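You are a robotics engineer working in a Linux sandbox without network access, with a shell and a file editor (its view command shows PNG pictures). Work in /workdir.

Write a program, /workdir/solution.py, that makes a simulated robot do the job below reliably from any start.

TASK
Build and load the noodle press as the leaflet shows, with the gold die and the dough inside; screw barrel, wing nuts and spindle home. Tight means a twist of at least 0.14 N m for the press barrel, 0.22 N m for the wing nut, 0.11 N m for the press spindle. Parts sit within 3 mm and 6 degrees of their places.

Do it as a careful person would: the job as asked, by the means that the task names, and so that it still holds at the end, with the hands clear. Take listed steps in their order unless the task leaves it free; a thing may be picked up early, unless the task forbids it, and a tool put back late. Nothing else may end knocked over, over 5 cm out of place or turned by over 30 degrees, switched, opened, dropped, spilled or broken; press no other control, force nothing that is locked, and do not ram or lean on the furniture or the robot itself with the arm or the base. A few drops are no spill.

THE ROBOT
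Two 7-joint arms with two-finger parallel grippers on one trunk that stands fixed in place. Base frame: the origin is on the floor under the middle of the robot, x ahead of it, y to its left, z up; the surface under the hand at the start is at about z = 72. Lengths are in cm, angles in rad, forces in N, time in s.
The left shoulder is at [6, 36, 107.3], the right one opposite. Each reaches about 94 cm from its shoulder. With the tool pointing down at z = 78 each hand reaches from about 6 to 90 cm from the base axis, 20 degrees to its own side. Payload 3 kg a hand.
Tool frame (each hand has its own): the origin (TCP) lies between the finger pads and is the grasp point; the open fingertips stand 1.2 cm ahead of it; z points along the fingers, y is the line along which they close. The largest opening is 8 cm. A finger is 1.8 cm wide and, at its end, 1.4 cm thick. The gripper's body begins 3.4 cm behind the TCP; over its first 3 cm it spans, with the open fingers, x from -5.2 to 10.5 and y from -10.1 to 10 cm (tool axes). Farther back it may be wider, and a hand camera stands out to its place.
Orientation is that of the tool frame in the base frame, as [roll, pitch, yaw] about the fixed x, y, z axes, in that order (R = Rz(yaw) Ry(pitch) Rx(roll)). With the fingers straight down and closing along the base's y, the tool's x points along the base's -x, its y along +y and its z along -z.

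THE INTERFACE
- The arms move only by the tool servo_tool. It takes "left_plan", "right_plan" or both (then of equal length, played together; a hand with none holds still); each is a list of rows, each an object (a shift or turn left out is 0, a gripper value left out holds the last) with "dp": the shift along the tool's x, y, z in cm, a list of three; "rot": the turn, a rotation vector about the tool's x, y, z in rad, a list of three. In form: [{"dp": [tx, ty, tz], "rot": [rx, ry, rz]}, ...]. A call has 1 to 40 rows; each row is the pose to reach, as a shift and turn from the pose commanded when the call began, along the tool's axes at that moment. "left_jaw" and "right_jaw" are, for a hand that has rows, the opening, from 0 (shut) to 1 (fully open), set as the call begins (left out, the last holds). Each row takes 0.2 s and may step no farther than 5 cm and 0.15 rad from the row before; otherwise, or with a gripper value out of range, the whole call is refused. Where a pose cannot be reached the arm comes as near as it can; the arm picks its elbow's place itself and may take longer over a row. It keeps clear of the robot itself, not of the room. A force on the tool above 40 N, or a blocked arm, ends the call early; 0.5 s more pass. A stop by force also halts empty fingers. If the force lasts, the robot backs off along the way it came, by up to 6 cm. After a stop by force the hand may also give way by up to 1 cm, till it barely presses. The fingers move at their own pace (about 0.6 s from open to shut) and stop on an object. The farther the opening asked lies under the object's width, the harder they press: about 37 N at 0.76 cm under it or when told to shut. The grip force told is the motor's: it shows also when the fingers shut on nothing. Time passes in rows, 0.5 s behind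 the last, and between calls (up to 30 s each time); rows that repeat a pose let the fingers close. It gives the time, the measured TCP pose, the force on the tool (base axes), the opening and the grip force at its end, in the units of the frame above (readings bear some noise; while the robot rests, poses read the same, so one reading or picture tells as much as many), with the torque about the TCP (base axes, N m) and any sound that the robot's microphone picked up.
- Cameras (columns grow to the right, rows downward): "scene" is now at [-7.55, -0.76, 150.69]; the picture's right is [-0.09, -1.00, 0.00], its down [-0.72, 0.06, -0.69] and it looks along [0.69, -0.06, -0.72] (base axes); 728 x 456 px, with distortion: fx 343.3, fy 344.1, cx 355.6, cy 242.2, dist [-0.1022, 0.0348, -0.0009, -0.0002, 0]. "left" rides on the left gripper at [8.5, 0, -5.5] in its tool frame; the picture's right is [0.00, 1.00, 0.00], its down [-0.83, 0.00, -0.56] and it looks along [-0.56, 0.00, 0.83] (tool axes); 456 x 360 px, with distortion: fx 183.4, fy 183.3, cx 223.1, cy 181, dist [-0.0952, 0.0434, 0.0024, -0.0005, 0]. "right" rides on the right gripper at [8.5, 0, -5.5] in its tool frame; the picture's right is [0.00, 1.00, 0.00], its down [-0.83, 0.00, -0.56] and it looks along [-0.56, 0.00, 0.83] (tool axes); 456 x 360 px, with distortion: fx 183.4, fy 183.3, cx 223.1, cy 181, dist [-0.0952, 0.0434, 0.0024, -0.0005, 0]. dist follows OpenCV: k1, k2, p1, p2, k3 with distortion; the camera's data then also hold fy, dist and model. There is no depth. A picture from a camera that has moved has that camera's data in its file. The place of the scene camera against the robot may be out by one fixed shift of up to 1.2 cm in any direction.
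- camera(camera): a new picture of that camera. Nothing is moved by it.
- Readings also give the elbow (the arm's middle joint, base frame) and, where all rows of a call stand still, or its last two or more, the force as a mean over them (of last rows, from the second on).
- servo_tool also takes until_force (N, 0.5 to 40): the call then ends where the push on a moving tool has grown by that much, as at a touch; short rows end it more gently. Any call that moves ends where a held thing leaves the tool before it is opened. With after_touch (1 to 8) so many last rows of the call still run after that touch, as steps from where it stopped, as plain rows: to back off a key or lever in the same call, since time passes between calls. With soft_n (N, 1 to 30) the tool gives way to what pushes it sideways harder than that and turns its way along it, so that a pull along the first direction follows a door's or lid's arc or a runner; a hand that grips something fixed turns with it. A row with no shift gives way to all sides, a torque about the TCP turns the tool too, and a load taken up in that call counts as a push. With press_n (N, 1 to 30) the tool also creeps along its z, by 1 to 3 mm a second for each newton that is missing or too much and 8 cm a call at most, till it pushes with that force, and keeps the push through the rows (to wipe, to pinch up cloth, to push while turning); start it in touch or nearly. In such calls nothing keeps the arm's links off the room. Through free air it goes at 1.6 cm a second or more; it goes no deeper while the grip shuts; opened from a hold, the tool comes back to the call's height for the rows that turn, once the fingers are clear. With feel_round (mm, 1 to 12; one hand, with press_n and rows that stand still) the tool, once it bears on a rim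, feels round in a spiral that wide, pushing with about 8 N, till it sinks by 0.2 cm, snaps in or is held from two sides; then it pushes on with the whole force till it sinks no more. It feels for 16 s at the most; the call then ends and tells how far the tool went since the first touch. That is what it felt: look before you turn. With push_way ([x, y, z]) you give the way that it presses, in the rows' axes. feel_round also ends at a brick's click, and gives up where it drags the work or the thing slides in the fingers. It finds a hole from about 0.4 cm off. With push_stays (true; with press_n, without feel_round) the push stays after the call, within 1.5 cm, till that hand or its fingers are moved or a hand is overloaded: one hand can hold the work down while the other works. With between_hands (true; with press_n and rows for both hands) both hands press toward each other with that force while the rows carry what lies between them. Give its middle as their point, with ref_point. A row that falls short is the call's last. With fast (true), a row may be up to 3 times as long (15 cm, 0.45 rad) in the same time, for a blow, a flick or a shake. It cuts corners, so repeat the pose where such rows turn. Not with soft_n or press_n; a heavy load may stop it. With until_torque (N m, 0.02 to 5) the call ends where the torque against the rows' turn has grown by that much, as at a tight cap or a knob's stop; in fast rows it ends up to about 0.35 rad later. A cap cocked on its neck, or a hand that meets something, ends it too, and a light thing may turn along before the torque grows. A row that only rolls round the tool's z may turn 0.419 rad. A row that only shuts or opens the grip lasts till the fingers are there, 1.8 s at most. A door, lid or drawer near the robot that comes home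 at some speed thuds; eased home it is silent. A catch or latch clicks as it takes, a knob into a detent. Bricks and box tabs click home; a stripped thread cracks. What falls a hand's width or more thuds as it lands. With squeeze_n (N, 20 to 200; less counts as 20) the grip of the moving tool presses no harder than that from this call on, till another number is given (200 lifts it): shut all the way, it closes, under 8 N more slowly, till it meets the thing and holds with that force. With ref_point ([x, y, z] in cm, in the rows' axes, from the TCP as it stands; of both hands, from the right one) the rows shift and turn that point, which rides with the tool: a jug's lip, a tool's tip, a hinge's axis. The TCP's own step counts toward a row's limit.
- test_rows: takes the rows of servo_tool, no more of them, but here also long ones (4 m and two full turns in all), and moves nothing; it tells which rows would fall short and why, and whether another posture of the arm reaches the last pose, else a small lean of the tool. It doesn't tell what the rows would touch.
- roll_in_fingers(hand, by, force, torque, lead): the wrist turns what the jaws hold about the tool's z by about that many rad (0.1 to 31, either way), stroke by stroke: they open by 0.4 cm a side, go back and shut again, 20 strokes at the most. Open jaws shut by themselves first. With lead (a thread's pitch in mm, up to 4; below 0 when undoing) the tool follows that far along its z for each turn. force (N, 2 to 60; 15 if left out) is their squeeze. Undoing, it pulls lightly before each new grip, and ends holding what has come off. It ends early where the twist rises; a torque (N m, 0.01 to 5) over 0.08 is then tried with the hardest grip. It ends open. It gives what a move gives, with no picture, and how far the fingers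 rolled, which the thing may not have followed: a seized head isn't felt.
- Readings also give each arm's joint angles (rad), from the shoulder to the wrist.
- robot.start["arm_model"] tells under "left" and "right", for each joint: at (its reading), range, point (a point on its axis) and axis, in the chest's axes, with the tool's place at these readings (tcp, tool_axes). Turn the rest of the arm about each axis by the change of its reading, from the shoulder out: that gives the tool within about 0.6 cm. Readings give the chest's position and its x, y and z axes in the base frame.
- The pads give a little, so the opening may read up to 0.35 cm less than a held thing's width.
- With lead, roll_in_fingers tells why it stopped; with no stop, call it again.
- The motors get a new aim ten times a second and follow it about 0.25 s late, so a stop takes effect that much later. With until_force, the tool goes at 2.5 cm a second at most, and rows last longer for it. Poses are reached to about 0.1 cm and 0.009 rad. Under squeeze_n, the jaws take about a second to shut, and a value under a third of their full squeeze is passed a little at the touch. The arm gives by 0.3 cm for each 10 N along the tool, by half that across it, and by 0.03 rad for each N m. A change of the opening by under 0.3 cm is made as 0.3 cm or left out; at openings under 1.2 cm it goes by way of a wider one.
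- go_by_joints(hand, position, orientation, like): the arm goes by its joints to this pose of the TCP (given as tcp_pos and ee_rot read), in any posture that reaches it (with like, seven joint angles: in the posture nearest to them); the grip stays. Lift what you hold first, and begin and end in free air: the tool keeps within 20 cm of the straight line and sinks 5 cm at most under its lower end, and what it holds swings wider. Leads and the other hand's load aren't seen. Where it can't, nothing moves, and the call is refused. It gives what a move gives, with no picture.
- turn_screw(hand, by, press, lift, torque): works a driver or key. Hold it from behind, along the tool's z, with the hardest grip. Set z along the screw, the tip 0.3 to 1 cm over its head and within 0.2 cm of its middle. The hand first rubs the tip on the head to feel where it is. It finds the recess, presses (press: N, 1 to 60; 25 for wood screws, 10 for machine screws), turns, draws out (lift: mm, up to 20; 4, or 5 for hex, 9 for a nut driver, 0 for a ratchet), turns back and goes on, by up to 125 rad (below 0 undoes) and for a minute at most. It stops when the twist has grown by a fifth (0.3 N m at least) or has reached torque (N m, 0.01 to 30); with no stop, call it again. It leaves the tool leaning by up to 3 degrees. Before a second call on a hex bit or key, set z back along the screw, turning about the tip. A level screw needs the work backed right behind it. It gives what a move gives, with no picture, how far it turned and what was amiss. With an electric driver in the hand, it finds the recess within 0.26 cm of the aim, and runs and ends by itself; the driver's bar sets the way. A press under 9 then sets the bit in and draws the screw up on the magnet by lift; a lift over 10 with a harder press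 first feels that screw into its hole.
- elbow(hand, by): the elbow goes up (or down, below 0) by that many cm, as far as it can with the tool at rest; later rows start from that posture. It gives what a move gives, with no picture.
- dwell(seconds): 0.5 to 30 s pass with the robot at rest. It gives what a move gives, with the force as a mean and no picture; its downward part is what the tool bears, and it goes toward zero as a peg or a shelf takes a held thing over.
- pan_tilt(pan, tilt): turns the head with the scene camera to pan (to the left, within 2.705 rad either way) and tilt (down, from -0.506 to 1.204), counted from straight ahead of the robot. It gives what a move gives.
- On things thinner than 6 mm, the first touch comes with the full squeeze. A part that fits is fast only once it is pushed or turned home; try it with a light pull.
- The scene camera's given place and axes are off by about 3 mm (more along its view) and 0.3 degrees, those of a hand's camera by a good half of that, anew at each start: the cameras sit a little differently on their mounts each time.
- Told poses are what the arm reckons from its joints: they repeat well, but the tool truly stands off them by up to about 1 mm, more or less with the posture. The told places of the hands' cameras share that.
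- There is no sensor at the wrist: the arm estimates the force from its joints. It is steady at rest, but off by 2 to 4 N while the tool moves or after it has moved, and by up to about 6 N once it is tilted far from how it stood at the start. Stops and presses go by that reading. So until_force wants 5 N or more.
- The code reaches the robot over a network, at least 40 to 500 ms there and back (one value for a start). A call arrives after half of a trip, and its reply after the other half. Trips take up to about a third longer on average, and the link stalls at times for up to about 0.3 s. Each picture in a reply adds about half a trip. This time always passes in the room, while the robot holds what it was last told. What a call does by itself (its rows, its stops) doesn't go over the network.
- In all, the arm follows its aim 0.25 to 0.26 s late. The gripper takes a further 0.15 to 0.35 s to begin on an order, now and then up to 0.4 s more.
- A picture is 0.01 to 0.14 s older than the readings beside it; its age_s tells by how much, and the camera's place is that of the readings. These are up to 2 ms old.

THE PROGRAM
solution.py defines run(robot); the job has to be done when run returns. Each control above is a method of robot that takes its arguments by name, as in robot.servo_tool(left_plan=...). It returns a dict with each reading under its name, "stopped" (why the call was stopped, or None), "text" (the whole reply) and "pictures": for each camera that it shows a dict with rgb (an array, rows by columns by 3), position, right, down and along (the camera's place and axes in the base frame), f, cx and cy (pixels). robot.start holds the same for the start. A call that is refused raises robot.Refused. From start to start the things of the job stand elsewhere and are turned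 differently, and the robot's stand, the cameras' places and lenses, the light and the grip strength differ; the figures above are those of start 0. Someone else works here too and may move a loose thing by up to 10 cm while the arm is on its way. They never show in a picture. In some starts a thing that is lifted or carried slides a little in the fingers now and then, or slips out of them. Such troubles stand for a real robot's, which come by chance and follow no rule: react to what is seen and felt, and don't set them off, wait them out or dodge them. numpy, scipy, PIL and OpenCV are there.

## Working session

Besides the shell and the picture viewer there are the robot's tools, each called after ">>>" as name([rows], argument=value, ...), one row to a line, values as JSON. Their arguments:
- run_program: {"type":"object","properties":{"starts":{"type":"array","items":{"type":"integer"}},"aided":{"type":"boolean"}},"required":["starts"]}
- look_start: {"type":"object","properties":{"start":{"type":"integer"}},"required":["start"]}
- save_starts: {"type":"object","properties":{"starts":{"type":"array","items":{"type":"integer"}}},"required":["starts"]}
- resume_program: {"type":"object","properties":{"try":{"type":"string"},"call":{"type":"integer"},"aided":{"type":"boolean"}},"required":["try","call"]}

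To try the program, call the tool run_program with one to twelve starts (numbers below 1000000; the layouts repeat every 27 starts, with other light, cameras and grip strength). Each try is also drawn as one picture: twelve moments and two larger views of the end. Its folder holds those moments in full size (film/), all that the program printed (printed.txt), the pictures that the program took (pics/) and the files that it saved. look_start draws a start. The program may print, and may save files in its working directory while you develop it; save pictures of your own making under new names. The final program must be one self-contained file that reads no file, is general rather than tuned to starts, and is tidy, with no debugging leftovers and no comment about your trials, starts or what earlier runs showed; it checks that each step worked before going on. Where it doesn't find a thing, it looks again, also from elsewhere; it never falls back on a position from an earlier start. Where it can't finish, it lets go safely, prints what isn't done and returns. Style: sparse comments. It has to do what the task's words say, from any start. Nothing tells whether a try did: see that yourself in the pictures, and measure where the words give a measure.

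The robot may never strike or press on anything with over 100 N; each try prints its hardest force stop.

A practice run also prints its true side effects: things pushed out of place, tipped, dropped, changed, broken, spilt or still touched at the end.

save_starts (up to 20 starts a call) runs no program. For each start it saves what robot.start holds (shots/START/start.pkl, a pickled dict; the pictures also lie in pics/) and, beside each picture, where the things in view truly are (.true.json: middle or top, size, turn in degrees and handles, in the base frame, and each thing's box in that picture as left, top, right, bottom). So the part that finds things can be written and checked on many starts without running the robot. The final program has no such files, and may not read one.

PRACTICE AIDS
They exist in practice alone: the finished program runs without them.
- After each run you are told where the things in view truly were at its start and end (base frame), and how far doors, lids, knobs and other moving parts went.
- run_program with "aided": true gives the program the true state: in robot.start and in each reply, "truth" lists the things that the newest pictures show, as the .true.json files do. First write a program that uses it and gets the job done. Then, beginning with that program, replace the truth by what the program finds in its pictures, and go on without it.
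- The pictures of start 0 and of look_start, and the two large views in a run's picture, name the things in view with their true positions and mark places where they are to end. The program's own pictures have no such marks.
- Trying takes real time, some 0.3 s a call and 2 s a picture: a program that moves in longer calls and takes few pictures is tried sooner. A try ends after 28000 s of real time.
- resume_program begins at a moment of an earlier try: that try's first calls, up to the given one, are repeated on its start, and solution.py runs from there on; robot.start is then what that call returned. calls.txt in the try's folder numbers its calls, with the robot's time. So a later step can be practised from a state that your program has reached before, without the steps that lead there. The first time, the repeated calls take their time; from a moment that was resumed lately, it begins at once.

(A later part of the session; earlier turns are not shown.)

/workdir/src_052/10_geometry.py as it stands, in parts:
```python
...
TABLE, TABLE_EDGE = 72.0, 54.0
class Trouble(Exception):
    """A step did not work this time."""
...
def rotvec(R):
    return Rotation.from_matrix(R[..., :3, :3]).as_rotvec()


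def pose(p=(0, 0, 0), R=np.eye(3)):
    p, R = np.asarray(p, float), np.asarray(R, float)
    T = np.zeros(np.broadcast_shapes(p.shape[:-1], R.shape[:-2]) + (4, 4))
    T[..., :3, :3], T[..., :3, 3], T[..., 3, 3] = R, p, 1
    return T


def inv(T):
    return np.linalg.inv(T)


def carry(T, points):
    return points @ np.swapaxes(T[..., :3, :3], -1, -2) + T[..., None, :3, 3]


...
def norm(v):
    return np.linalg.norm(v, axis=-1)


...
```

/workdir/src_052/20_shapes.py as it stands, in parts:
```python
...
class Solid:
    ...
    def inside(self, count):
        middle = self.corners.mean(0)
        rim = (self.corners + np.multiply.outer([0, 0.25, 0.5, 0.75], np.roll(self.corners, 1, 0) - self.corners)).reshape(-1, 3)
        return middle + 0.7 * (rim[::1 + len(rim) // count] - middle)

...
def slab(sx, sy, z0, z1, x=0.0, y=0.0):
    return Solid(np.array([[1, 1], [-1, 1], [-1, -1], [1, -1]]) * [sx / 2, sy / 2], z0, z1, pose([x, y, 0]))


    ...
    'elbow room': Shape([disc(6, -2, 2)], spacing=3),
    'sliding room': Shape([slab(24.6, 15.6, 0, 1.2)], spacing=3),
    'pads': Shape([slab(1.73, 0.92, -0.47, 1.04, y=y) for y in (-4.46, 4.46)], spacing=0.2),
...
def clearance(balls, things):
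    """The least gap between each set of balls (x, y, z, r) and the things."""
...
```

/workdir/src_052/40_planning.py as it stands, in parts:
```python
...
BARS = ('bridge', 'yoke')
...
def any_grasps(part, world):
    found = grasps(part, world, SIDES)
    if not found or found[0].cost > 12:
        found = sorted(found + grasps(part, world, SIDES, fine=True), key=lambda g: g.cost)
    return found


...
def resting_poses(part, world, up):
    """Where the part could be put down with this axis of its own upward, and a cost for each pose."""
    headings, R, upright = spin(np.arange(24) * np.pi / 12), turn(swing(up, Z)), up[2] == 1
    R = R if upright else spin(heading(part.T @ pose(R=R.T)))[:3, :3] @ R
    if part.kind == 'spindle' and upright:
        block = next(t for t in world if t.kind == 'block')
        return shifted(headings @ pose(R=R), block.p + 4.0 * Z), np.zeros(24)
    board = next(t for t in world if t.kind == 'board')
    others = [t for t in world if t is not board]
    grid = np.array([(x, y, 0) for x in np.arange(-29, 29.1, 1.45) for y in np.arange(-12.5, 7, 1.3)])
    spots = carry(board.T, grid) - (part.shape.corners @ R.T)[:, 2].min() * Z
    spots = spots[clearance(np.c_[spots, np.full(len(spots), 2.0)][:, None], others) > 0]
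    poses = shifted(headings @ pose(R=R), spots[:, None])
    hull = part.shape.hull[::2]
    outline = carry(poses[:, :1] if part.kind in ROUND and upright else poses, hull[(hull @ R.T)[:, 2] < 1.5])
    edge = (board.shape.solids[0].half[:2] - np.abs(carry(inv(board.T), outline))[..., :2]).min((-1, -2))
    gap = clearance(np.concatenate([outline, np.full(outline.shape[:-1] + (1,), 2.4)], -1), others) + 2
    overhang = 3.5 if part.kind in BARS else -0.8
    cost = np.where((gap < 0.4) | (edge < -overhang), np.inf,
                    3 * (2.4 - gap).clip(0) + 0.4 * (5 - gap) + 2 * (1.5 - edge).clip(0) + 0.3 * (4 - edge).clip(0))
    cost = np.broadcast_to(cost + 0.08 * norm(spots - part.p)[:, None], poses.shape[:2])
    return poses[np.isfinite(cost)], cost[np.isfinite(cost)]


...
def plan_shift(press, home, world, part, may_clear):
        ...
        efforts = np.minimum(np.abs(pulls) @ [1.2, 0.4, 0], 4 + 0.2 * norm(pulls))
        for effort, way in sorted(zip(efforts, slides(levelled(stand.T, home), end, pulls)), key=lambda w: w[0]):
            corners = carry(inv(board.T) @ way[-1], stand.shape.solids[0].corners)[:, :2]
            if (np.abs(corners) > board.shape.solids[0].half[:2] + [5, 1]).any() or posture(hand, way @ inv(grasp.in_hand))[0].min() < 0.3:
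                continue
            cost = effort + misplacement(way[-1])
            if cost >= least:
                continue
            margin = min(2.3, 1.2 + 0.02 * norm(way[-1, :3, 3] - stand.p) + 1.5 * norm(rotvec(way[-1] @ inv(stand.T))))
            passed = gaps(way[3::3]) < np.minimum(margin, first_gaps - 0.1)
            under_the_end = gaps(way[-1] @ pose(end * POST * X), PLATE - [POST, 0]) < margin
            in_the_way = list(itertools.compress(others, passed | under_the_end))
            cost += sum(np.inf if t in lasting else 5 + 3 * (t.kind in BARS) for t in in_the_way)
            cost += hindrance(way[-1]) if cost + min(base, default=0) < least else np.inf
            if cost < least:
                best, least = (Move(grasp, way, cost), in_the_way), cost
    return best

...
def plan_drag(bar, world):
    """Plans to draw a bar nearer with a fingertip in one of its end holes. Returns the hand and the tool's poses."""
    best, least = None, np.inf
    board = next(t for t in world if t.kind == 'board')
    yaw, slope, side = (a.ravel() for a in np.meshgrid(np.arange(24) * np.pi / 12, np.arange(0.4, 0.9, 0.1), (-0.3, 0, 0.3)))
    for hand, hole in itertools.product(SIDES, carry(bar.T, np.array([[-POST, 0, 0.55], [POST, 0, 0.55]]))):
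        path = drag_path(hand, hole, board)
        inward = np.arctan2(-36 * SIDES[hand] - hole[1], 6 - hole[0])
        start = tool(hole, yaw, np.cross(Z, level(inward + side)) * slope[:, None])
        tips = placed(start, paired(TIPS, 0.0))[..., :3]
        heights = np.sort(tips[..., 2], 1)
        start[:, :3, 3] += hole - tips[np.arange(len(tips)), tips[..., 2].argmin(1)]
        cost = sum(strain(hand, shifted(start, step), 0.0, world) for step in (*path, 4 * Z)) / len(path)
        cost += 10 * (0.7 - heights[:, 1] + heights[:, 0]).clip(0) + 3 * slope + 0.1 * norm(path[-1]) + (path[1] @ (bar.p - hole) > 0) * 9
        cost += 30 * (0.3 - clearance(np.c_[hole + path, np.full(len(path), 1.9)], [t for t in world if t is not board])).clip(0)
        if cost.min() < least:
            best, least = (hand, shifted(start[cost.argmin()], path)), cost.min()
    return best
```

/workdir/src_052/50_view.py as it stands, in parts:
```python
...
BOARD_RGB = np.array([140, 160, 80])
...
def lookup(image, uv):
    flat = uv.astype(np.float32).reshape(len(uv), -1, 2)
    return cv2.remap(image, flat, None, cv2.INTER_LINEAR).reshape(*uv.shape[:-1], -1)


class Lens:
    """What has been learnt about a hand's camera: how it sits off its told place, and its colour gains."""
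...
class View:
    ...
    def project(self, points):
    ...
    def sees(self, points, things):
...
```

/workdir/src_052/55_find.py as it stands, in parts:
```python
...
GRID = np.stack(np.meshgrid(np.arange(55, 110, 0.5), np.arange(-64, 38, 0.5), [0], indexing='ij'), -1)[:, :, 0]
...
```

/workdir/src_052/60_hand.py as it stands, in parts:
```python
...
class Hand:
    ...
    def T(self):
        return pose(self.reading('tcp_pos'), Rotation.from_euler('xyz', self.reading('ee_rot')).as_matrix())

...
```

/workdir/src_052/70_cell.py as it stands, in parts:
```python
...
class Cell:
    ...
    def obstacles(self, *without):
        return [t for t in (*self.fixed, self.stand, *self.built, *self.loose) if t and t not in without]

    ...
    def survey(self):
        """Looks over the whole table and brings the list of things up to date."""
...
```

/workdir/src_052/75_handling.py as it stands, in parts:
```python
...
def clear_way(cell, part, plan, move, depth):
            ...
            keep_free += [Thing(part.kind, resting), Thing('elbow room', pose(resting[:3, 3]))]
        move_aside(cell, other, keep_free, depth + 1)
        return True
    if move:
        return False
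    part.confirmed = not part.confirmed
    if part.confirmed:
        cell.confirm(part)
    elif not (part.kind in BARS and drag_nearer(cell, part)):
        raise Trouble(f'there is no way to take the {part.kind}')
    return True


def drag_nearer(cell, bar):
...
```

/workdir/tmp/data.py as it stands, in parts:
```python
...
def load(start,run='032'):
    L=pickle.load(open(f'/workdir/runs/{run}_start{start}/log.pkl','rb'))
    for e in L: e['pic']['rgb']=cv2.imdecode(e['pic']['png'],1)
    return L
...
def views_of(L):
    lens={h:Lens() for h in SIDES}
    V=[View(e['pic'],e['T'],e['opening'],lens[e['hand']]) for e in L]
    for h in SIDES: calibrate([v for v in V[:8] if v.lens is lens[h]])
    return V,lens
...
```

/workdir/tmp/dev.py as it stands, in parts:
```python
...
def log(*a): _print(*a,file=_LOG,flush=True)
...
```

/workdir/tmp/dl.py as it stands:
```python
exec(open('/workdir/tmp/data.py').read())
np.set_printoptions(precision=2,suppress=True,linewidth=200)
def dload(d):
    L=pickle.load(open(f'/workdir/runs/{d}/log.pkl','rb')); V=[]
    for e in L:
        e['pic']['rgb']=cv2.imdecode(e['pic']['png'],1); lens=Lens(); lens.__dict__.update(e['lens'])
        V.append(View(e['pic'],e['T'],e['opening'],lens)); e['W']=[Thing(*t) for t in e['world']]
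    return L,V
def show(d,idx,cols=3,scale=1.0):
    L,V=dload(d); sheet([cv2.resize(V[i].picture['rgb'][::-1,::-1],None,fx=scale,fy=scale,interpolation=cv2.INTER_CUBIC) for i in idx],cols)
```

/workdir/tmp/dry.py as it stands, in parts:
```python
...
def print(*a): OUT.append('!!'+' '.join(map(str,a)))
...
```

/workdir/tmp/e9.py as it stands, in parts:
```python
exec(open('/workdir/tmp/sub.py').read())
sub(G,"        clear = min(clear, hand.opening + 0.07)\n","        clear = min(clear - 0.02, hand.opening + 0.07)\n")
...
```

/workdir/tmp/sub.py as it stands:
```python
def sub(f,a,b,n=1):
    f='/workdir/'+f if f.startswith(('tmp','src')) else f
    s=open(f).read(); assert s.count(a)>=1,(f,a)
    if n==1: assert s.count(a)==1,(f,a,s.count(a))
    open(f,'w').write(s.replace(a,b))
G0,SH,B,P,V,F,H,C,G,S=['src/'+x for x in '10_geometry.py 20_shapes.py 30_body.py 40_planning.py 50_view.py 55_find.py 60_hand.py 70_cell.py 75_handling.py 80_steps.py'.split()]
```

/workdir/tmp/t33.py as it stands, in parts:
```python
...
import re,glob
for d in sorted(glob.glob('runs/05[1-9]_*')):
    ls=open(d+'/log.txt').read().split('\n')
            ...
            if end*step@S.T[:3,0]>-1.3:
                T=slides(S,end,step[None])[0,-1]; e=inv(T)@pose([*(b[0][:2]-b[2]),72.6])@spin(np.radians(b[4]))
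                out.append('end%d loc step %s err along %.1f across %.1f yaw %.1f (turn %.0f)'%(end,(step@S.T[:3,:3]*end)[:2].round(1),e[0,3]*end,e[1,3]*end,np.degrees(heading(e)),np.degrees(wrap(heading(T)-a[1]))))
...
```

```bash
cd /workdir && sed -i 's/slides(S,end/slides(S.T,end/; s/05\[1-9\]_/05[2-9]_/' tmp/t33.py && python3 tmp/t33.py; cat tmp/p1.txt tmp/p2.txt | sort -n | grep -v 'built and loaded.$' | cut -c1-300; grep -h ' move ' runs/052_*/log.txt | awk '{print $5, $6}' | sort -k2 -n | tail -15 | tr '\n' ';'
```

```text
start100 | t0 | he | [ 0.15 -0.17  0.2 ] | end1 loc step [10.  0.] err along 0.5 across -0.4 yaw 4.1 (turn 0)
start100 | t0 | he | [ 0.19 -0.17  0.04] | end-1 loc step [-0.1 -2. ] err along -0.4 across -0.1 yaw 13.7 (turn -7) | end1 loc step [0.1 2. ] err along 0.3 across -0.0 yaw 0.3 (turn 7)
start100 | t0 | he | [ 0.18 -0.31  0.08] | end-1 loc step [10.2  0. ] err along -0.4 across 0.1 yaw -1.4 (turn 0)
start102 | t0 | he | [ 0.12 -0.24  0.22] | end1 loc step [24.1 -9.8] err along 0.3 across -0.4 yaw 3.6 (turn -17)
start102 | t0 | he | [-0.05  0.13  0.35] | end-1 loc step [22.8 -0.5] err along 0.4 across -0.0 yaw 1.9 (turn -1)
start105 | t0 | he | [0.02 0.14 0.01] | end1 loc step [2. 0.] err along -0.3 across -0.0 yaw 1.1 (turn 0)
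start105 | t0 | he | [ 0.02  0.09 -0.01] | end-1 loc step [0. 2.] err along 0.2 across 0.0 yaw -0.4 (turn 7) | end1 loc step [-0. -2.] err along -0.3 across -0.1 yaw 13.0 (turn -7)
start105 | t0 | he | [0.09 0.09 0.39] | end-1 loc step [-0.3 14.1] err along -2.8 across 2.5 yaw -87.1 (turn 43) | end1 loc step [  0.3 -14.1] err along -0.1 across 0.1 yaw -1.6 (turn -42)
start105 | t0 | he | [0.17 0.06 0.27] | end-1 loc step [7.6 3.2] err along 0.3 across 0.3 yaw -3.7 (turn 9)
start105 | t0 | he | [-0.15 -0.08  0.08] | end-1 loc step [-0.6 -2.8] err along -0.3 across -0.1 yaw 17.4 (turn -9) | end1 loc step [0.6 2.8] err along 0.1 across -0.0 yaw -1.1 (turn 9)
start105 | t0 | he | [ 0.22 -0.42  0.4 ] | end-1 loc step [ 0.6 -6.3] err along -1.4 across -0.8 yaw 43.1 (turn -20) | end1 loc step [-0.6  6.3] err along 0.7 across 0.1 yaw 1.6 (turn 21)
start81 | t0 | he | [ 0.07 -0.04 -0.04] | end-1 loc step [-0.  4.] err along -0.5 across 0.1 yaw -26.2 (turn 13) | end1 loc step [ 0. -4.] err along 0.1 across 0.0 yaw 0.5 (turn -13)
start82 | t0 | he | [ 0.08 -0.06  0.11] | end1 loc step [ 7. -0.] err along 0.2 across -0.2 yaw 2.9 (turn -0)
start82 | t0 | he | [ 0.03  0.04 -0.01] | end-1 loc step [ 5.  -0.3] err along 0.0 across 0.1 yaw -1.3 (turn -1)
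start83 | t0 | he | [ 0.14 -0.07 -0.03] | end1 loc step [8. 0.] err along -0.0 across -0.2 yaw 2.1 (turn 0)
start83 | t0 | he | [-0.11  0.03  0.05] | end-1 loc step [7.1 1.8] err along 0.0 across 0.3 yaw -1.8 (turn 5)
start85 | t0 | he | [0.01 0.11 0.09] | end1 loc step [ 6. -0.] err along -0.2 across -0.3 yaw 2.0 (turn -0)
start85 | t0 | he | [ 0.01 -0.21  0.21] | end1 loc step [  9.6 -10.4] err along 0.3 across -0.2 yaw 2.2 (turn -25)
start85 | t0 | he | [0.02 0.15 0.21] | end-1 loc step [20.1  3.3] err along 0.3 across 0.1 yaw -0.9 (turn 6)
start86 | t0 | he | [ 0.09 -0.16  0.03] | end-1 loc step [1. 8.] err along -1.4 across 0.5 yaw -50.9 (turn 25) | end1 loc step [-1. -8.] err along 0.1 across 0.0 yaw 1.1 (turn -27)
start86 | t0 | he | [ 0.2  -0.42  0.05] | end-1 loc step [ 0.9 -6.3] err along -1.2 across -0.4 yaw 43.4 (turn -20) | end1 loc step [-0.9  6.3] err along 0.4 across -0.0 yaw 2.1 (turn 21)
start88 | t0 | he | [-0.01 -0.21  0.15] | end1 loc step [ 24. -12.] err along 0.3 across -0.2 yaw 4.0 (turn -21)
start88 | t0 | he | [-0.    0.07  0.37] | end-1 loc step [24.7  1.6] err along 0.4 across 0.2 yaw -1.2 (turn 3)
start92 | t0 | he | [-0.01 -0.16  0.22] | end1 loc step [  2. -12.] err along 0.2 across -0.2 yaw 2.3 (turn -35)
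start92 | t0 | he | [-0.02 -0.05  0.09] | end-1 loc step [2.5 1.6] err along -0.0 across -0.1 yaw -0.1 (turn 5)
start92 | t0 | he | [ 0.14 -0.17  0.05] | end-1 loc step [ 0.1 -6.7] err along -1.0 across -0.6 yaw 44.5 (turn -22) | end1 loc step [-0.1  6.7] err along 0.2 across 0.1 yaw 0.5 (turn 22)
start92 | t0 | he | [ 0.1  -0.18  0.04] | end-1 loc step [2.  0.2] err along -0.1 across -0.1 yaw -0.9 (turn 1)
start96 | t0 | he | [ 0.02 -0.17  0.2 ] | end-1 loc step [1. 4.] err along -0.8 across 0.1 yaw -26.0 (turn 13) | end1 loc step [-1. -4.] err along 0.4 across 0.1 yaw 0.8 (turn -14)
23 y0 -3 off [0. 0.] 0deg 62s cpu 1s cup(67,-17):r1 bridge(80,17):l0 needs survey
nut 19.25;nut 21.53;bridge 21.81;nut 23.43;nut 23.96;nut 24.28;yoke 25.83;nut 26.72;nut 27.03;nut 30.38;nut 34.61;nut 37.02;yoke 38.21;nut 44.29;bridge 64.91;
```

```bash
cd /workdir && cat src/55_find.py
```

```text
# ---------------------------------------------------------------- finding things

GRID = np.stack(np.meshgrid(np.arange(55, 110, 0.5), np.arange(-64, 38, 0.5), [0], indexing='ij'), -1)[:, :, 0]
# the ways a thing can rest: the vertical in its own axes, the height of its middle and the odds against that way
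RESTS = {
    'board': [(Z, 0.6, 0)], 'stand': [(Z, 0, 0)], 'ribbon die': [(Z, 0.5, 0)], 'die': [(Z, 0.5, 0)],
    'bridge': [(Z, 0.8, 0), (-Z, 0.8, 0.2)], 'yoke': [(Z, 0.6, 0), (Y, 1.5, 0.2)],
    'cup': [(Z, 1.8, 0), (-Z, 1.8, 0.15), ((0, 1, 0.07), 2.65, 0.15)],
    'barrel': [(Z, 2.9, 0), (-Z, 2.9, 0.15), ((0, 1, -0.13), 2.4, 0.15)],
    'dough': [(Z, 1.6, 0), (Y, 1.43, 0.15)],
    'piston': [(Z, 1.5, 0), (-Z, 1.5, 0.15), ((0, 1, -0.35), 1.35, 0.15)],
    'nut': [((0.34, 0.94, 0), 0.82, 0), ((-0.34, 0.94, 0), 0.82, 0), ((0, 0.84, -0.545), 0.7, 0.03),
            (Z, 1.05, 0.03), (-Z, 1.05, 0.15)],
    'spindle': [(Y, 1.93, 0), ((0, 0.957, 0.29), 1.4, 0.08), (-Z, 3.15, 0.12)],
}


def calibrate(views):
    """Sets a camera's colour gains by the green board, and its place by the finger pads."""
    lens = views[0].lens
    r, g, b = pixels = np.vstack([v.picture['rgb'].reshape(-1, 3)[::5] for v in views]).T.astype(float)
    green = (g > r) & (g < 1.3 * r) & (g > 1.4 * b)
    if green.sum() < 500:
        raise Trouble('the green board is not in sight')
    lens.gain = BOARD_RGB / np.median(pixels[:, green], 1)
    pads = [fit(Thing('pads', v.tool), [v], [], [0.3] * 3 + [0] * 3, bare=True).thing for v in views]
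    lens.offset = lens.offset - np.median([(inv(v.tool) @ p.T)[:3, 3] for v, p in zip(views, pads)], 0)
    lens.calibrated = True


def clue_maps(kind, views, known):
    """For each view: the edges, the kind's colour and what is in sight. The floor beyond the table has no colour."""
    maps = []
    for view in views:
        colour, mask = view.likeness(kind), view.uncovered(known)
        if kind == 'nut':
            colour = (colour + view.clutter(mask)) / 2
        for thing in known:
            if thing.kind == 'board':
                table = view.project(carry(thing.T, TABLE_TOP)).astype(np.int32)
                colour *= cv2.fillPoly(np.zeros_like(mask), [table], 1)
                cv2.polylines(mask, [table], True, 0, 6)
            if thing.kind == 'stand' and {'pale', 'yellow'} & set(LOOKS[kind]):  # on the pale plate only edges tell
                plate = view.paint(np.zeros_like(mask), thing, thing.shape.solids[0], 1)
                colour += plate * (view.clutter(mask) - colour)
        maps.append(np.dstack([view.grain, colour - 0.35, np.ones_like(colour)]) * mask[..., None])
    return maps


def match(thing, shifts, views, maps):
    """For each shift of the thing, how well its edges and colour agree with the pictures."""
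    shape, score, sight = thing.shape, np.zeros(len(shifts)), np.zeros(len(shifts))
    core = carry(thing.T, shape.core)
    for view, clues in zip(views, maps):
        if view.sees(core, []).any():
            index = view.outline(thing)
            index = index[::1 + len(index) // (50 if len(shifts) > 1 else 500)]
            points, _, normals, weights = view.edges(thing, index)
            nx, ny = normals.T
            seen = lookup(clues, view.project(np.vstack([points, core]) + shifts[:, None]))
            rim, inside = seen[:, :len(points)], seen[:, len(points):]
            weights = weights / weights.sum()
            score += dot(rim[..., :2], np.c_[nx * nx - ny * ny, 2 * nx * ny]) @ weights
            score += 0.6 * inside[..., 2].mean(1)
            sight += rim[..., 3] @ weights
    return score / (sight.clip(0.6) + min(0.7, 0.2 * len(views)))


def top_view(views, maps, height):
    """How much each place of the grid looks like the kind, seen on a plane at this height above the table."""
    seen = sum(lookup(clues, v.project(GRID + (TABLE + height) * Z)) for v, clues in zip(views, maps))
    return (seen[..., 2] + 0.35 * seen[..., 3]) / (seen[..., 3] + 0.2 * min(len(views), 5))


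def find_leaflet(views, known):
    """Finds the leaflet by the line along which its foot stands on the table."""
    heat, best, best_score = top_view(views, clue_maps('leaflet', views, known), 0), [], 120
    around = np.moveaxis(np.mgrid[-46:47, -46:47, :1], 0, -1)[:, :, 0] / 2
    for yaw in np.radians(np.arange(-130, -49, 2)):
        along, back, _ = np.moveaxis(around @ turn(yaw * Z), -1, 0)
        scores = cv2.filter2D(heat, -1, (abs(along) < 21) * np.sign(back) * (abs(back) < 2.5), borderType=cv2.BORDER_CONSTANT)
        if scores.max() > best_score:
            foot = GRID[np.unravel_index(scores.argmax(), scores.shape)] + TABLE * Z
            best, best_score = [Thing('leaflet', pose(foot, turn(yaw * Z)))], scores.max()
    return best


def spots(kind, views, maps, near, within):
    """Places on the table where the pictures suggest this kind of thing."""
    heat = top_view(views, maps, 0.8 + RESTS[kind][0][1]) ** 2 * (GRID[..., 0] < 97)
    heat = cv2.GaussianBlur(heat, (0, 0), 0.6 * SHAPES[kind].radius, borderType=cv2.BORDER_CONSTANT)
    if near is not None:
        heat *= norm((GRID - near)[..., :2]) < within
    found, peak = [], heat.max()
    while len(found) < (6 if LOOKS[kind] is METAL else 3) and heat.max() > max(0.2 * peak, 0.003):
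        found.append(GRID[np.unravel_index(heat.argmax(), heat.shape)])
        heat[norm(GRID - found[-1]) < max(3, 0.4 * SHAPES[kind].radius)] = 0
    return found


def nearest_rest(thing):
    rests = [(unit(np.array(up, float)), height, against) for up, height, against in RESTS[thing.kind]]
    if thing.kind in ROUND:
        rests = [(np.r_[norm(up[:2]) * unit(thing.up[:2]), up[2]], height, against) for up, height, against in rests]
    return max(rests, key=lambda rest: rest[0] @ thing.up)


def footing(thing, world):
    """How far the thing floats above the floor."""
    points = carry(thing.T, thing.shape.points)
    return (points[:, 2] - floor_height(points, world)).min()


def lean_axis(point, radius, world):
    """The axis about which a thing at this point could lean on an edge or a rail; zero on even ground."""
    around = np.vstack([ring(share * radius, 16) for share in (0.3, 0.6, 0.9)])
    height = sum(clearance(np.c_[point[:2] + around, np.tile([TABLE + z, 0.1], (48, 1))][:, None], world) < 0 for z in (0.3, 1.2))
    return np.cross(unit(np.r_[(height - height.mean()) @ around, 0]), Z)


def laid_flat(thing, world):
    up, height, _ = nearest_rest(thing)
    z = thing.p[2] if thing.kind in BARS else floor_height(thing.p[None], world)[0] + height
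    return Thing(thing.kind, pose([*thing.p[:2], z], turn(swing(thing.T[:3, :3] @ up, Z)) @ thing.T[:3, :3]))


def polish(starts, views, known, maps):
    """The best fit of a loose thing from these starts, lying flat or leaning, and its score."""
    kind, radius, tried = starts[0].kind, starts[0].shape.radius, []
    tilt = min(0.15, 0.7 / radius)

    def attempt(start, flat):
        slack = [0.4, 0.4, 0.4 * (kind in BARS), 0, 0, 0.15] if flat else [0.4, 0.4, 0.2, 0.1, 0.1, 0.15]
        thing = fit(laid_flat(start, known) if flat else start, views, known, slack).thing
        gap, against = footing(thing, known), nearest_rest(thing)[2]
        if not flat:
            uneven = kind in BARS or lean_axis(thing.p, radius, known).any()
            against = 0.02 + 0.6 * against if uneven else against + (0.15 if kind == 'spindle' else 0.08)
        against += 0.25 * max(-0.15 - gap, (gap - 0.2) * (kind not in BARS), 0)
        tried.append((match(thing, np.zeros((1, 3)), views, maps)[0] - against, thing))

    def best():
        return max(tried, key=lambda t: t[0])[::-1]

    for start in starts:
        attempt(start, nearest_rest(start)[0] @ start.up > 0.99)
    for start in {id(t): t for t in (best()[0], *starts[:3])}.values() if kind not in FIXED else ():
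        attempt(start, False)
        axis = lean_axis(start.p, radius, known)
        for angle in (0.15, 0.3, 0.5) if axis.any() and kind not in BARS else ():
            leaning = Thing(kind, moved(laid_flat(start, known).T, np.r_[0, 0, 0, axis * angle]))
            attempt(Thing(kind, shifted(leaning.T, -footing(leaning, known) * Z)), False)
    for i, step in enumerate(np.random.default_rng(0).normal(size=(8 * (kind not in FIXED), 6))):
        attempt(Thing(kind, moved(best()[0].T, step * [0.3, 0.3, 0.1, tilt, tilt, tilt])), i % 2 == 0)
    return best()


def softened(views, maps, step):
    """The maps blurred for a search in steps of this length."""
    blurs = [0.35 * step * v.picture['f'] / (v.eye[2] - TABLE) for v in views]
    return [cv2.GaussianBlur(m, (0, 0), b) * np.float32([np.hypot(1, b / 2)] * 2 + [1, 1]) for m, b in zip(maps, blurs)]


def attitudes(kind, up):
    """A thing of this kind with this axis of its own upward, turned every way that looks different."""
    on_end = abs(up[2]) == 1
    count = 2 if on_end and kind in (*ROUND, 'ribbon die') else 48 if SHAPES[kind].radius > 6 else 20
    return spin(-np.arange(count // (1 + on_end)) * 2 * np.pi / count) @ pose(R=turn(swing(unit(np.array(up, float)), Z)))


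def find(kind, views, known, near=None, within=3.0):
    """The likeliest thing of this kind that the known things do not account for, and its score."""
    maps, radius, trials = clue_maps(kind, views, known), SHAPES[kind].radius, []
    steps = np.linspace(-1, 1, 9) * (0.9 + 0.25 * radius)
    around = np.array(list(itertools.product(steps, steps, (0, 0.7, 1.3) if kind in BARS else (0,))))
    soft = softened(views, maps, steps[1] - steps[0])
    for place, spot in enumerate(spots(kind, views, maps, near, within)):
        floor = floor_height(spot + around, known if radius < 6 else [t for t in known if t.kind == 'board'])
        shifts, axis = around + np.outer(floor - floor.min(), Z), lean_axis(spot, radius, known) * (radius < 6)
        for (up, height, against), lean in itertools.product(RESTS[kind], (0, 0.45) if axis.any() else (0,)):
            for T in attitudes(kind, up):
                thing = Thing(kind, pose(spot + (floor.min() + height) * Z, turn(axis * lean)) @ T)
                scores = match(thing, shifts, views, soft) - against / (1 + lean)
                trials.append((-scores.max(), (place, up[2], lean), Thing(kind, shifted(thing.T, shifts[scores.argmax()]))))
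    trials.sort(key=lambda t: t[0])
    best_of_its_sort = {sort: thing for _, sort, thing in trials[::-1]}
    starts = [thing for _, _, thing in trials[:5]]
    starts += [thing for _, sort, thing in trials[5:] if best_of_its_sort[sort] is thing][:6]
    if radius > 6:
        starts = [fit(t, views, known, [2, 2, 0.3, 0.03, 0.03, 0.2], (0.08 * radius, 0.04 * radius)).thing for t in starts[:3]]
    return polish(starts, views, known, maps) if starts else (None, 0)


def find_on_press(kind, views, known, press):
    """The likeliest thing of this kind that lies on the press or leans against it, and its score."""
    maps = clue_maps(kind, views, [t for t in known if t.kind == 'board' or set(LOOKS.get(t.kind, ())) & set(LOOKS[kind])])
    is_bar, trials, tried = kind in BARS, [], []
    step, middle = 0.9 if is_bar else 0.55, press[0].p + 12 * Z
    grid = carry(press[0].T, np.mgrid[-11:11:step, -7:7:step, 3:22:step].reshape(3, -1).T)
    gaps = clearance(np.c_[grid, np.full(len(grid), 3.0)][:, None], press) + 3
    grid, soft = grid[(gaps > -1.8) & (gaps < (5.9 if is_bar else 3.2))], softened(views, maps, 1.5 * step)
    grid = grid[np.argsort(-sum(lookup(m, v.project(grid)[:, None])[:, 0, 2] for v, m in zip(views, soft)))[:1200]]
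    for (up, _, against), slope in itertools.product(RESTS[kind], (0, -0.3, 0.3, -0.65, 0.65) if is_bar else (0,)):
        for T in attitudes(kind, up):
            R = turn(slope * unit(np.cross(Z, T[:3, 0]))) @ T[:3, :3]
            scores = match(Thing(kind, pose(middle, R)), grid - middle, views, soft) - against / 2
            trials.append((scores.max(), pose(grid[scores.argmax()], R)))

    def attempt(T):
        thing = fit(Thing(kind, T), views, known, [0.6, 0.6, 0.6, 0.2, 0.2, 0.2], (0.6, 0.3, 0.15, 0.06, 0.0)).thing
        gap = clearance(np.c_[carry(thing.T, thing.shape.hull), np.zeros(len(thing.shape.hull))][None], press)[0]
        tried.append((thing, match(thing, np.zeros((1, 3)), views, maps)[0] - nearest_rest(thing)[2] / 2 - 0.2 * max(0, gap - 0.8)))

    def best():
        return max(tried, key=lambda t: t[1])

    for _, T in sorted(trials, key=lambda t: -t[0])[:8]:
        attempt(T)
    for T in best()[0].T @ pose(np.outer([-3.6, -2.4, -1.2, 1.2, 2.4, 3.6], X)) if is_bar else ():
        attempt(T)
    for step in np.random.default_rng(0).normal(size=(12, 6)):
        attempt(moved(best()[0].T, step * np.repeat([0.3, min(0.25, 1 / SHAPES[kind].radius)], 3)))
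    return best()


def furnishings(board):
    """The board with what is fixed on it."""
    if board.T[1, 0] > 0:
        board = Thing('board', board.T @ spin(np.pi))
    return [board, Thing('rails', board.T @ pose([-21.5, 5, 0])), Thing('block', board.T @ pose([26, 9.5, 0]))]
```

View /workdir/runs/052_start89/pics/003_left.png

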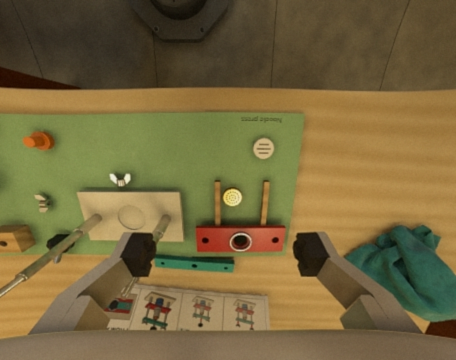

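```bash
cd /workdir && cat > tmp/t40.py <<'EOF'
import cv2,numpy as np,glob,json,os
np.set_printoptions(precision=2,suppress=True,linewidth=200)
fs=sorted(glob.glob('runs/052_start89/pics/0[12]*_right.png'))[:3]+['runs/052_start89/pics/000_scene.png']
ims=[cv2.resize(cv2.imread(f),(456,360)) for f in fs]
cv2.imwrite('tmp/v.png',np.vstack([np.hstack(ims[:2]),np.hstack(ims[2:])]))
EOF
python3 tmp/t40.py; ls shots | wc -l; ls -d runs/*/log.pkl | wc -l
```

```text
27
99
```

View /workdir/tmp/v.png

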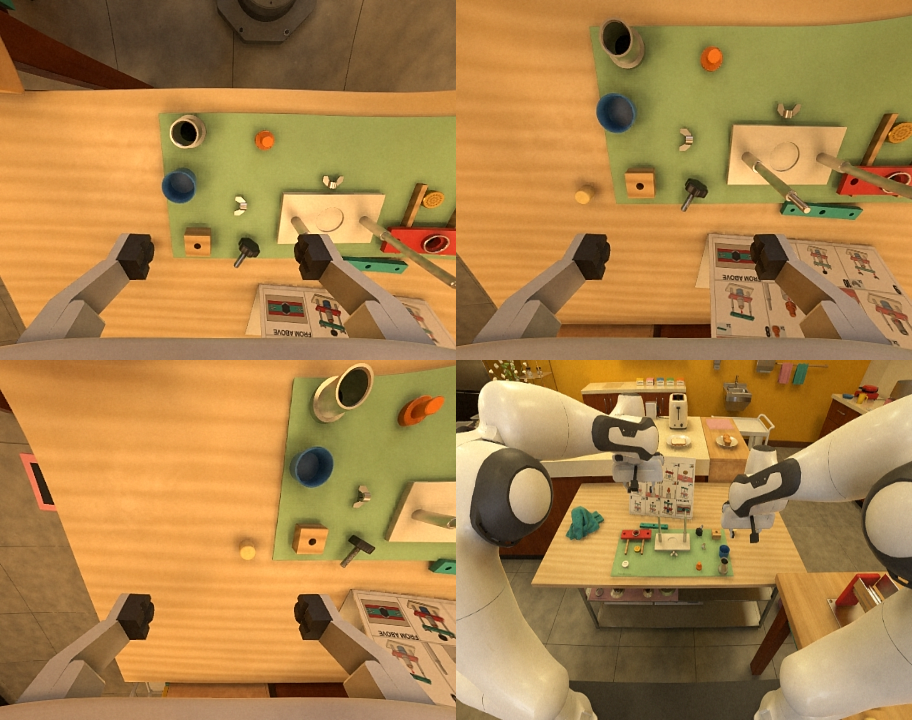

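```bash
cd /workdir && cat > tmp/t41.py <<'EOF'
exec(open('/workdir/tmp/dl.py').read())
import glob
def new(views):
    front=GRID[(abs(GRID[...,0]-73)<14)&(abs(GRID[...,1]+5)<35)][::3]+TABLE*Z
    def chroma(p): return -np.diff(np.log(p+12.0),axis=-1)
    samples=np.vstack([lookup(v.picture['rgb'],v.project(front[v.sees(front,v.fingers)])[:,None])[:,0] for v in views])
    c=chroma(samples)
    seed=np.median(c[c[:,0]<np.median(c[:,0])],0)
    pixels=np.vstack([v.picture['rgb'].reshape(-1,3)[::5] for v in views])
    green=(np.abs(chroma(pixels)-seed)<[0.09,0.15]).all(1)
    return np.median(pixels[green],0),seed,green.mean(),(np.abs(c-seed)<[0.09,0.15]).all(1).mean()
def old(views):
    r,g,b=pixels=np.vstack([v.picture['rgb'].reshape(-1,3)[::5] for v in views]).T.astype(float)
    green=(g>r)&(g<1.3*r)&(g>1.4*b)
    return np.median(pixels[:,green],1),green.mean()
seen=set(); R=[]
for f in sorted(glob.glob('runs/0[345]*/log.pkl')):
    d=f.split('/')[1]; s=d.split('start')[1]
    if s in seen: continue
    L=pickle.load(open(f,'rb'))[:8]
    if len(L)<8 or [e['hand'] for e in L]!=['left']*4+['right']*4 or L[0]['call']>6 or 'png' not in L[0]['pic']: continue
    seen.add(s); V=[]
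    for e in L:
        e['pic']['rgb']=cv2.imdecode(e['pic']['png'],1); V.append(View(e['pic'],e['T'],e['opening'],Lens()))
    for h,vs in(('l',V[:4]),('r',V[4:])):
        n=new(vs); o=old(vs); R.append((d,h,n,o))
print(len(R))
A=np.array([np.r_[n[0],n[1],n[2],n[3],o[0],o[1]] for _,_,n,o in R])
print('min',np.nanmin(A,0)); print('max',np.nanmax(A,0)); print('sd',np.nanstd(A,0)); 
dev=np.abs(np.log(A[:,:3]/A[:,7:10])).max(1); print(np.nanpercentile(dev,[50,90,99]))
for i in np.argsort(-np.nan_to_num(dev,nan=9))[:8]: print(R[i][:2],A[i])
for i in np.argsort(-A[:,3])[:5]: print(R[i][:2],A[i])
EOF
python3 tmp/t41.py 2>&1 | grep -v Warn
```

```text
Traceback (most recent call last):
  File "/workdir/tmp/t41.py", line 21, in <module>
    if len(L)<8 or [e['hand'] for e in L]!=['left']*4+['right']*4 or L[0]['call']>6 or 'png' not in L[0]['pic']: continue
                                                                     ~~~~^^^^^^^^
KeyError: 'call'
```

```bash
cd /workdir && python3 - <<'EOF'
import pickle
L=pickle.load(open('runs/032_start30/log.pkl','rb')) if __import__('os').path.exists('runs/032_start30') else None
import glob
f=sorted(glob.glob('runs/03[012]*/log.pkl'))
print(len(f),f[:2]); L=pickle.load(open(f[0],'rb')); print(L[0].keys(),L[0]['pic'].keys(),[e['hand'] for e in L])
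EOF
cat tmp/data.py
```

```text
12 ['runs/032_start27/log.pkl', 'runs/032_start28/log.pkl']
dict_keys(['tag', 'hand', 'pic', 'truth', 'T', 'opening', 'q']) dict_keys(['position', 'right', 'down', 'along', 'f', 'cx', 'cy', 'fy', 'dist', 'model', 'age_s', 'png']) ['left', 'left', 'left', 'left', 'right', 'right', 'right', 'right', 'right', 'right', 'right', 'right', 'right', 'right', 'right', 'right', 'right', 'right', 'left', 'left', 'left', 'left', 'right', 'right', 'left', 'left', 'left', 'left']
exec(open('/workdir/tmp/lib.py').read())
def load(start,run='032'):
    L=pickle.load(open(f'/workdir/runs/{run}_start{start}/log.pkl','rb'))
    for e in L: e['pic']['rgb']=cv2.imdecode(e['pic']['png'],1)
    return L
def all_truth(L):
    seen=[]
    for e in L:
        for t in e['truth']:
            if (t['name'] in NAMES or 'leaflet' in t['name']) and not any(o['name']==t['name'] and (t['name']!='wing nut' or np.allclose(o['centre'],t['centre'],atol=1)) for o in seen): seen.append(t)
    return seen
def sheet(ims,cols,path='/workdir/tmp/v.png'):
    h=max(i.shape[0] for i in ims); w=max(i.shape[1] for i in ims)
    rows=-(-len(ims)//cols); S=np.zeros((rows*h,cols*w,3),np.uint8)
    for k,i in enumerate(ims): S[k//cols*h:k//cols*h+i.shape[0],k%cols*w:k%cols*w+i.shape[1]]=i
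    cv2.imwrite(path,S[...,::-1])

def views_of(L):
    lens={h:Lens() for h in SIDES}
    V=[View(e['pic'],e['T'],e['opening'],lens[e['hand']]) for e in L]
    for h in SIDES: calibrate([v for v in V[:8] if v.lens is lens[h]])
    return V,lens
def crop(v,things,centre=None,half=None,size=300,draw=True,col=(255,0,255),world=None):
    t=things[0]
    c=v.project((t.p if centre is None else centre)[None])[0]
    if half is None: half=np.abs(v.project(carry(t.T,t.shape.corners))-c).max()*1.25+3
    k=size/2/half
    M=np.array([[-k,0,size/2+k*c[0]],[0,-k,size/2+k*c[1]]])
    im=cv2.warpAffine(v.picture['rgb'],M,(size,size),flags=cv2.INTER_CUBIC)
    if draw:
      for t in things:
        i=v.outline(t); P=carry(t.T,t.shape.points[i])
        if world is not None: P=P[v.sees(P,[w for w in world if w is not t]+v.fingers)]
        uv=v.project(P)@M[:,:2].T+M[:,2]
        for q in uv: cv2.circle(im,(int(q[0]*16),int(q[1]*16)),14,col,-1,cv2.LINE_AA,4)
    return im
```

```bash
cd /workdir && sed -i "s/ or L\[0\]\['call'\]>6 or/ or L[0].get('call',0)>6 or/" tmp/t41.py && python3 tmp/t41.py 2>&1 | grep -v Warn
```

```text
116
min [108.   123.    64.    -0.14   0.47   0.16   0.47  85.5   92.    56.5    0.  ]
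max [187.   201.   119.     0.03   0.62   0.22   0.68 187.   201.   119.     0.23]
sd [17.47 18.27 11.99  0.02  0.03  0.01  0.04 18.23 19.23 12.28  0.02]
[0.   0.01 0.01]
('052_start89', 'r') [156.   151.    76.     0.03   0.62   0.16   0.54  85.5   92.    56.5    0.  ]
('052_start89', 'l') [117.   128.    69.    -0.09   0.55   0.22   0.61 117.   128.    68.     0.22]
('052_start96', 'l') [135.   139.    71.    -0.03   0.59   0.19   0.6  135.   140.    72.     0.18]
('052_start82', 'l') [130.   144.    75.    -0.1    0.58   0.19   0.59 129.   144.    74.     0.19]
('032_start31', 'l') [124.   141.    80.    -0.12   0.51   0.17   0.53 124.   140.    79.     0.18]
('035_start9', 'l') [125.   143.    80.    -0.14   0.52   0.19   0.6  124.   142.    79.     0.2 ]
('040_start5', 'l') [142.   151.    80.    -0.06   0.56   0.17   0.54 142.   151.    81.     0.17]
('052_start102', 'l') [131.   153.    87.    -0.14   0.5    0.18   0.54 130.   152.    86.     0.19]
('052_start89', 'r') [156.   151.    76.     0.03   0.62   0.16   0.54  85.5   92.    56.5    0.  ]
('052_start86', 'l') [136.   141.    73.    -0.03   0.59   0.17   0.54 137.   142.    73.     0.16]
('052_start96', 'l') [135.   139.    71.    -0.03   0.59   0.19   0.6  135.   140.    72.     0.18]
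('052_start83', 'r') [118.   123.    65.    -0.04   0.55   0.18   0.61 119.   123.    65.     0.17]
('039_start25', 'r') [147.   152.    83.    -0.04   0.54   0.17   0.58 147.   152.    83.     0.16]
```

```bash
cd /workdir && cat > tmp/t42.py <<'EOF'
import cv2,numpy as np,glob
ims=[]
for s in [8,35,89,5,32,59,86,62,0,27,54,81]:
    f=sorted(glob.glob(f'runs/*_start{s}/pics/000_scene.png'))+glob.glob(f'shots/{s}/pics/000_scene.png')
    if not f: continue
    im=cv2.resize(cv2.imread(f[0])[110:330,90:610],(390,165)); cv2.putText(im,str(s),(5,20),0,0.7,(0,0,255),2); ims.append(im)
while len(ims)%3: ims.append(ims[0]*0)
cv2.imwrite('tmp/v.png',np.vstack([np.hstack(ims[i:i+3]) for i in range(0,len(ims),3)]))
EOF
python3 tmp/t42.py; ls -d runs/*_start8 runs/*_start35
```

```text
runs/032_start35
runs/036_start8
runs/037_start8
runs/038_start8
runs/039_start8
runs/040_start8
```

View /workdir/tmp/v.png

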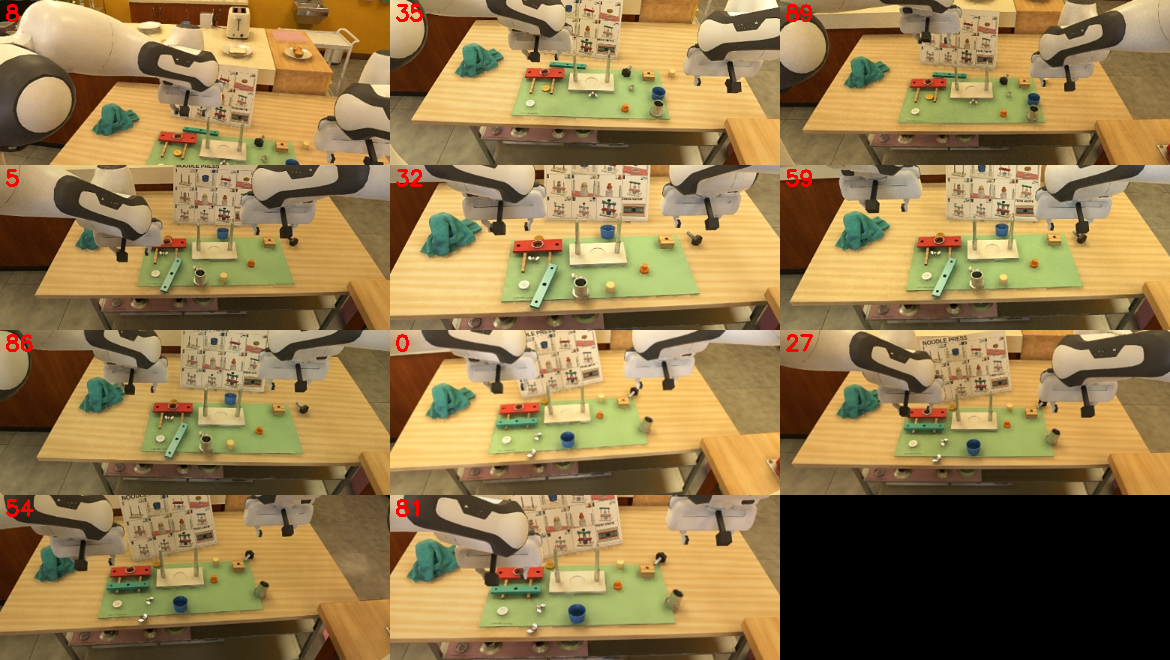

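```bash
cd /workdir && cat > tmp/e10.py <<'EOF'
exec(open('/workdir/tmp/sub.py').read())
sub(F,'''def calibrate(views):
    """Sets a camera's colour gains by the green board, and its place by the finger pads."""
    lens = views[0].lens
    r, g, b = pixels = np.vstack([v.picture['rgb'].reshape(-1, 3)[::5] for v in views]).T.astype(float)
    green = (g > r) & (g < 1.3 * r) & (g > 1.4 * b)
    if green.sum() < 500:
        raise Trouble('the green board is not in sight')
    lens.gain = BOARD_RGB / np.median(pixels[:, green], 1)
''','''def chroma(pixels):
    return -np.diff(np.log(pixels + 12.0))


def calibrate(views):
    """Sets a camera's colour gains by the board, the greener half of the table's front, and its place by the finger pads."""
    lens, front = views[0].lens, GRID[(GRID[..., 0] < 87) & (abs(GRID[..., 1]) < 36)] + TABLE * Z
    samples = chroma(np.vstack([lookup(v.picture['rgb'], v.project(front[v.sees(front, v.fingers)])[None])[0] for v in views]))
    green = np.median(samples[samples[:, 0] < np.median(samples[:, 0])], 0)
    pixels = np.vstack([v.picture['rgb'].reshape(-1, 3)[::5] for v in views])
    lens.gain = BOARD_RGB / np.median(pixels[(np.abs(chroma(pixels) - green) < [0.09, 0.15]).all(1)], 0)
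''')
sub(P,'''    """Where the part could be put down with this axis of its own upward, and a cost for each pose."""''','''    """Where the part could be put down, on the board or beside it, with this axis of its own upward; a cost for each pose."""''')
sub(P,'''    grid = np.array([(x, y, 0) for x in np.arange(-29, 29.1, 1.45) for y in np.arange(-12.5, 7, 1.3)])
''','''    grid = np.array([(x, y, -0.6 * (x > 30)) for x in np.r_[-29:29.1:1.45, 36:46:2.0] for y in np.arange(-12.5, 7, 1.3)])
''')
sub(P,'''    spots = spots[clearance(np.c_[spots, np.full(len(spots), 2.0)][:, None], others) > 0]
''','''    free = clearance(np.c_[spots, np.full(len(spots), 2.0)][:, None], others) > 0
    spots, beside = spots[free], grid[free, 2:] < 0
''')
sub(P,'''    edge = (board.shape.solids[0].half[:2] - np.abs(carry(inv(board.T), outline))[..., :2]).min((-1, -2))
''','''    overhang, inside = 3.5 if part.kind in BARS else -0.8, board.shape.solids[0].half - np.abs(carry(inv(board.T), outline))
    edge = np.minimum(np.where(beside, -inside[..., 0].max(-1) - overhang - 0.8, inside[..., 0].min(-1)), inside[..., 1].min(-1))
''')
sub(P,'''    overhang = 3.5 if part.kind in BARS else -0.8
''','')
sub(P,"    cost = np.broadcast_to(cost + 0.08 * norm(spots - part.p)[:, None], poses.shape[:2])","    cost = np.broadcast_to(cost + 3 * beside + 0.08 * norm(spots - part.p)[:, None], poses.shape[:2])")
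sub(P,"            margin = min(2.3, 1.2 + 0.02 * norm(way[-1, :3, 3] - stand.p) + 1.5 * norm(rotvec(way[-1] @ inv(stand.T))))\n",
      "            margin = min(1.7, 1.0 + 0.02 * norm(way[-1, :3, 3] - stand.p) + 0.6 * norm(rotvec(way[-1] @ inv(stand.T))))\n")
sub(SH,"slab(24.6, 15.6, 0, 1.2)","slab(23.2, 14.2, 0, 1.2)")
sub(P,"        if cost.min() < least:\n            best, least = (hand, shifted","        if cost.min() < least and (hole + path)[:, 0].min() > TABLE_EDGE + 14:\n            best, least = (hand, shifted")
sub(G,"    elif not (part.kind in BARS and drag_nearer(cell, part)):","    elif part.kind not in BARS or any_grasps(part, cell.obstacles(part)) or not drag_nearer(cell, part):")
EOF
python3 tmp/e10.py; cat > tmp/t43.py <<'EOF'
exec(open('/workdir/tmp/dl.py').read())
L,V=dload('052_start89'); V,lens=views_of(L); print([l.gain for l in lens.values()],[l.offset for l in lens.values()])
def note(tag,kind,value,thing=None,*m): print(tag,kind,'%.2f'%value,thing and thing.p)
c=Cell.__new__(Cell); c.fixed,c.built,c.loose,c.mirages,c.stand=[],[],[],[],None; c.overview=lambda:V[:8]; c.search_closely=lambda *a:0
c.survey()
EOF
python3 tmp/t43.py; cat tmp/truthcell.py; python3 - <<'EOF'
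import pickle
S=pickle.load(open('/workdir/runs/052_start85/states.pkl','rb')); print(list(S)[:5])
EOF
```

```text
[array([0.9 , 1.06, 1.05]), array([1.2 , 1.25, 1.16])] [array([-0.21, -0.06,  0.37]), array([-0.04, -0.09,  0.15])]
board board 0.97 [72.79  1.97 72.6 ]
survey bridge 1.01 [81.83 23.48 74.5 ]
survey yoke 1.07 [89.51 13.71 72.81]
survey cup 1.09 [ 69.85 -26.56  74.4 ]
survey piston 1.03 [ 62.27 -12.1   74.1 ]
survey die 1.02 [73.03 21.77 73.1 ]
survey spindle 0.53 [ 85.23 -14.91  74.53]
survey ribbon die 1.08 [63.78 26.97 73.1 ]
survey barrel 0.92 [ 60.87 -24.64  75.5 ]
survey dough 0.60 [ 84.71 -35.47  73.6 ]
survey nut 0.75 [69.43  1.08 73.49]
survey nut 0.71 [ 74.48 -15.83  73.38]
def from_truth(L,y0=None):
    st=[t for t in L if t['name']=='noodle press kit board']
    y0=st[0]['centre'][1] if st else -3.0 if y0 is None else y0
    q=spin(-np.pi/2)[:3,:3]
    W=[Thing('board',pose([73,y0,72.6],q)),Thing('rails',pose([78,y0+21.5,72.6],q)),Thing('block',pose([82.5,y0-26,72.6],q))]
    if not any(t['name']=='press stand' for t in L): W.append(Thing('stand',pose([77.5,y0,72.6],q)))
    for t in L:
        if 'leaflet' in t['name']: W.append(Thing('leaflet',pose([*t['centre'][:2],72],turn(Z*np.radians(t['yaw'])))@pose([0,-9.65,0])))
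        k=NAMES.get(t['name'])
        if k in (None,'board') or 'yaw' not in t: continue
        c=np.array(t['centre'],float); yaw=np.radians(t['yaw']); tl=np.radians(t['tilt'])
        if k in (None,'board'): continue
        R=turn(Z*yaw)
        if k=='stand': c[2]=72.6
        elif t['tilt']>45:
            R=R@turn(X*tl)
            if k=='nut' and t['tilt']==90 and t['foot_top_z'][1]-t['foot_top_z'][0]>2.5: R=R@turn(Z*0.35)
        elif t['tilt']>0:
            if k in('yoke','bridge'): R=R@turn(Y*tl) if t['tilt']<10 or k=='bridge' and 0 else R@turn(X*tl*(-1 if k=='bridge' else 1))
            else:
                d=np.array([(c[0]-73)/15,(c[1]-y0)/32]); o=np.zeros(3); i=np.abs(d).argmax(); o[i]=np.sign(d[i])
                R=turn(np.cross(Z,o)*tl)@R
        W.append(Thing(k,pose(c,R)))
    return W

def truth_cell(robot):
    cell=Cell(robot); L=list(tl(robot.start))
    for n,h in cell.hands.items():
        calibrate([View(robot.start['pictures'][n],h.T,h.opening,h.lens)])
    W=from_truth(L); DEV['truth']=L
    cell.fixed=[t for t in W if t.kind in FIXED[:4]]; cell.stand=[t for t in W if t.kind=='stand'][0]; cell.home=cell.stand.T.copy()
    cell.loose=[t for t in W if t.kind not in FIXED]
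    return cell
[253, 284, 327, 348, 408]
```

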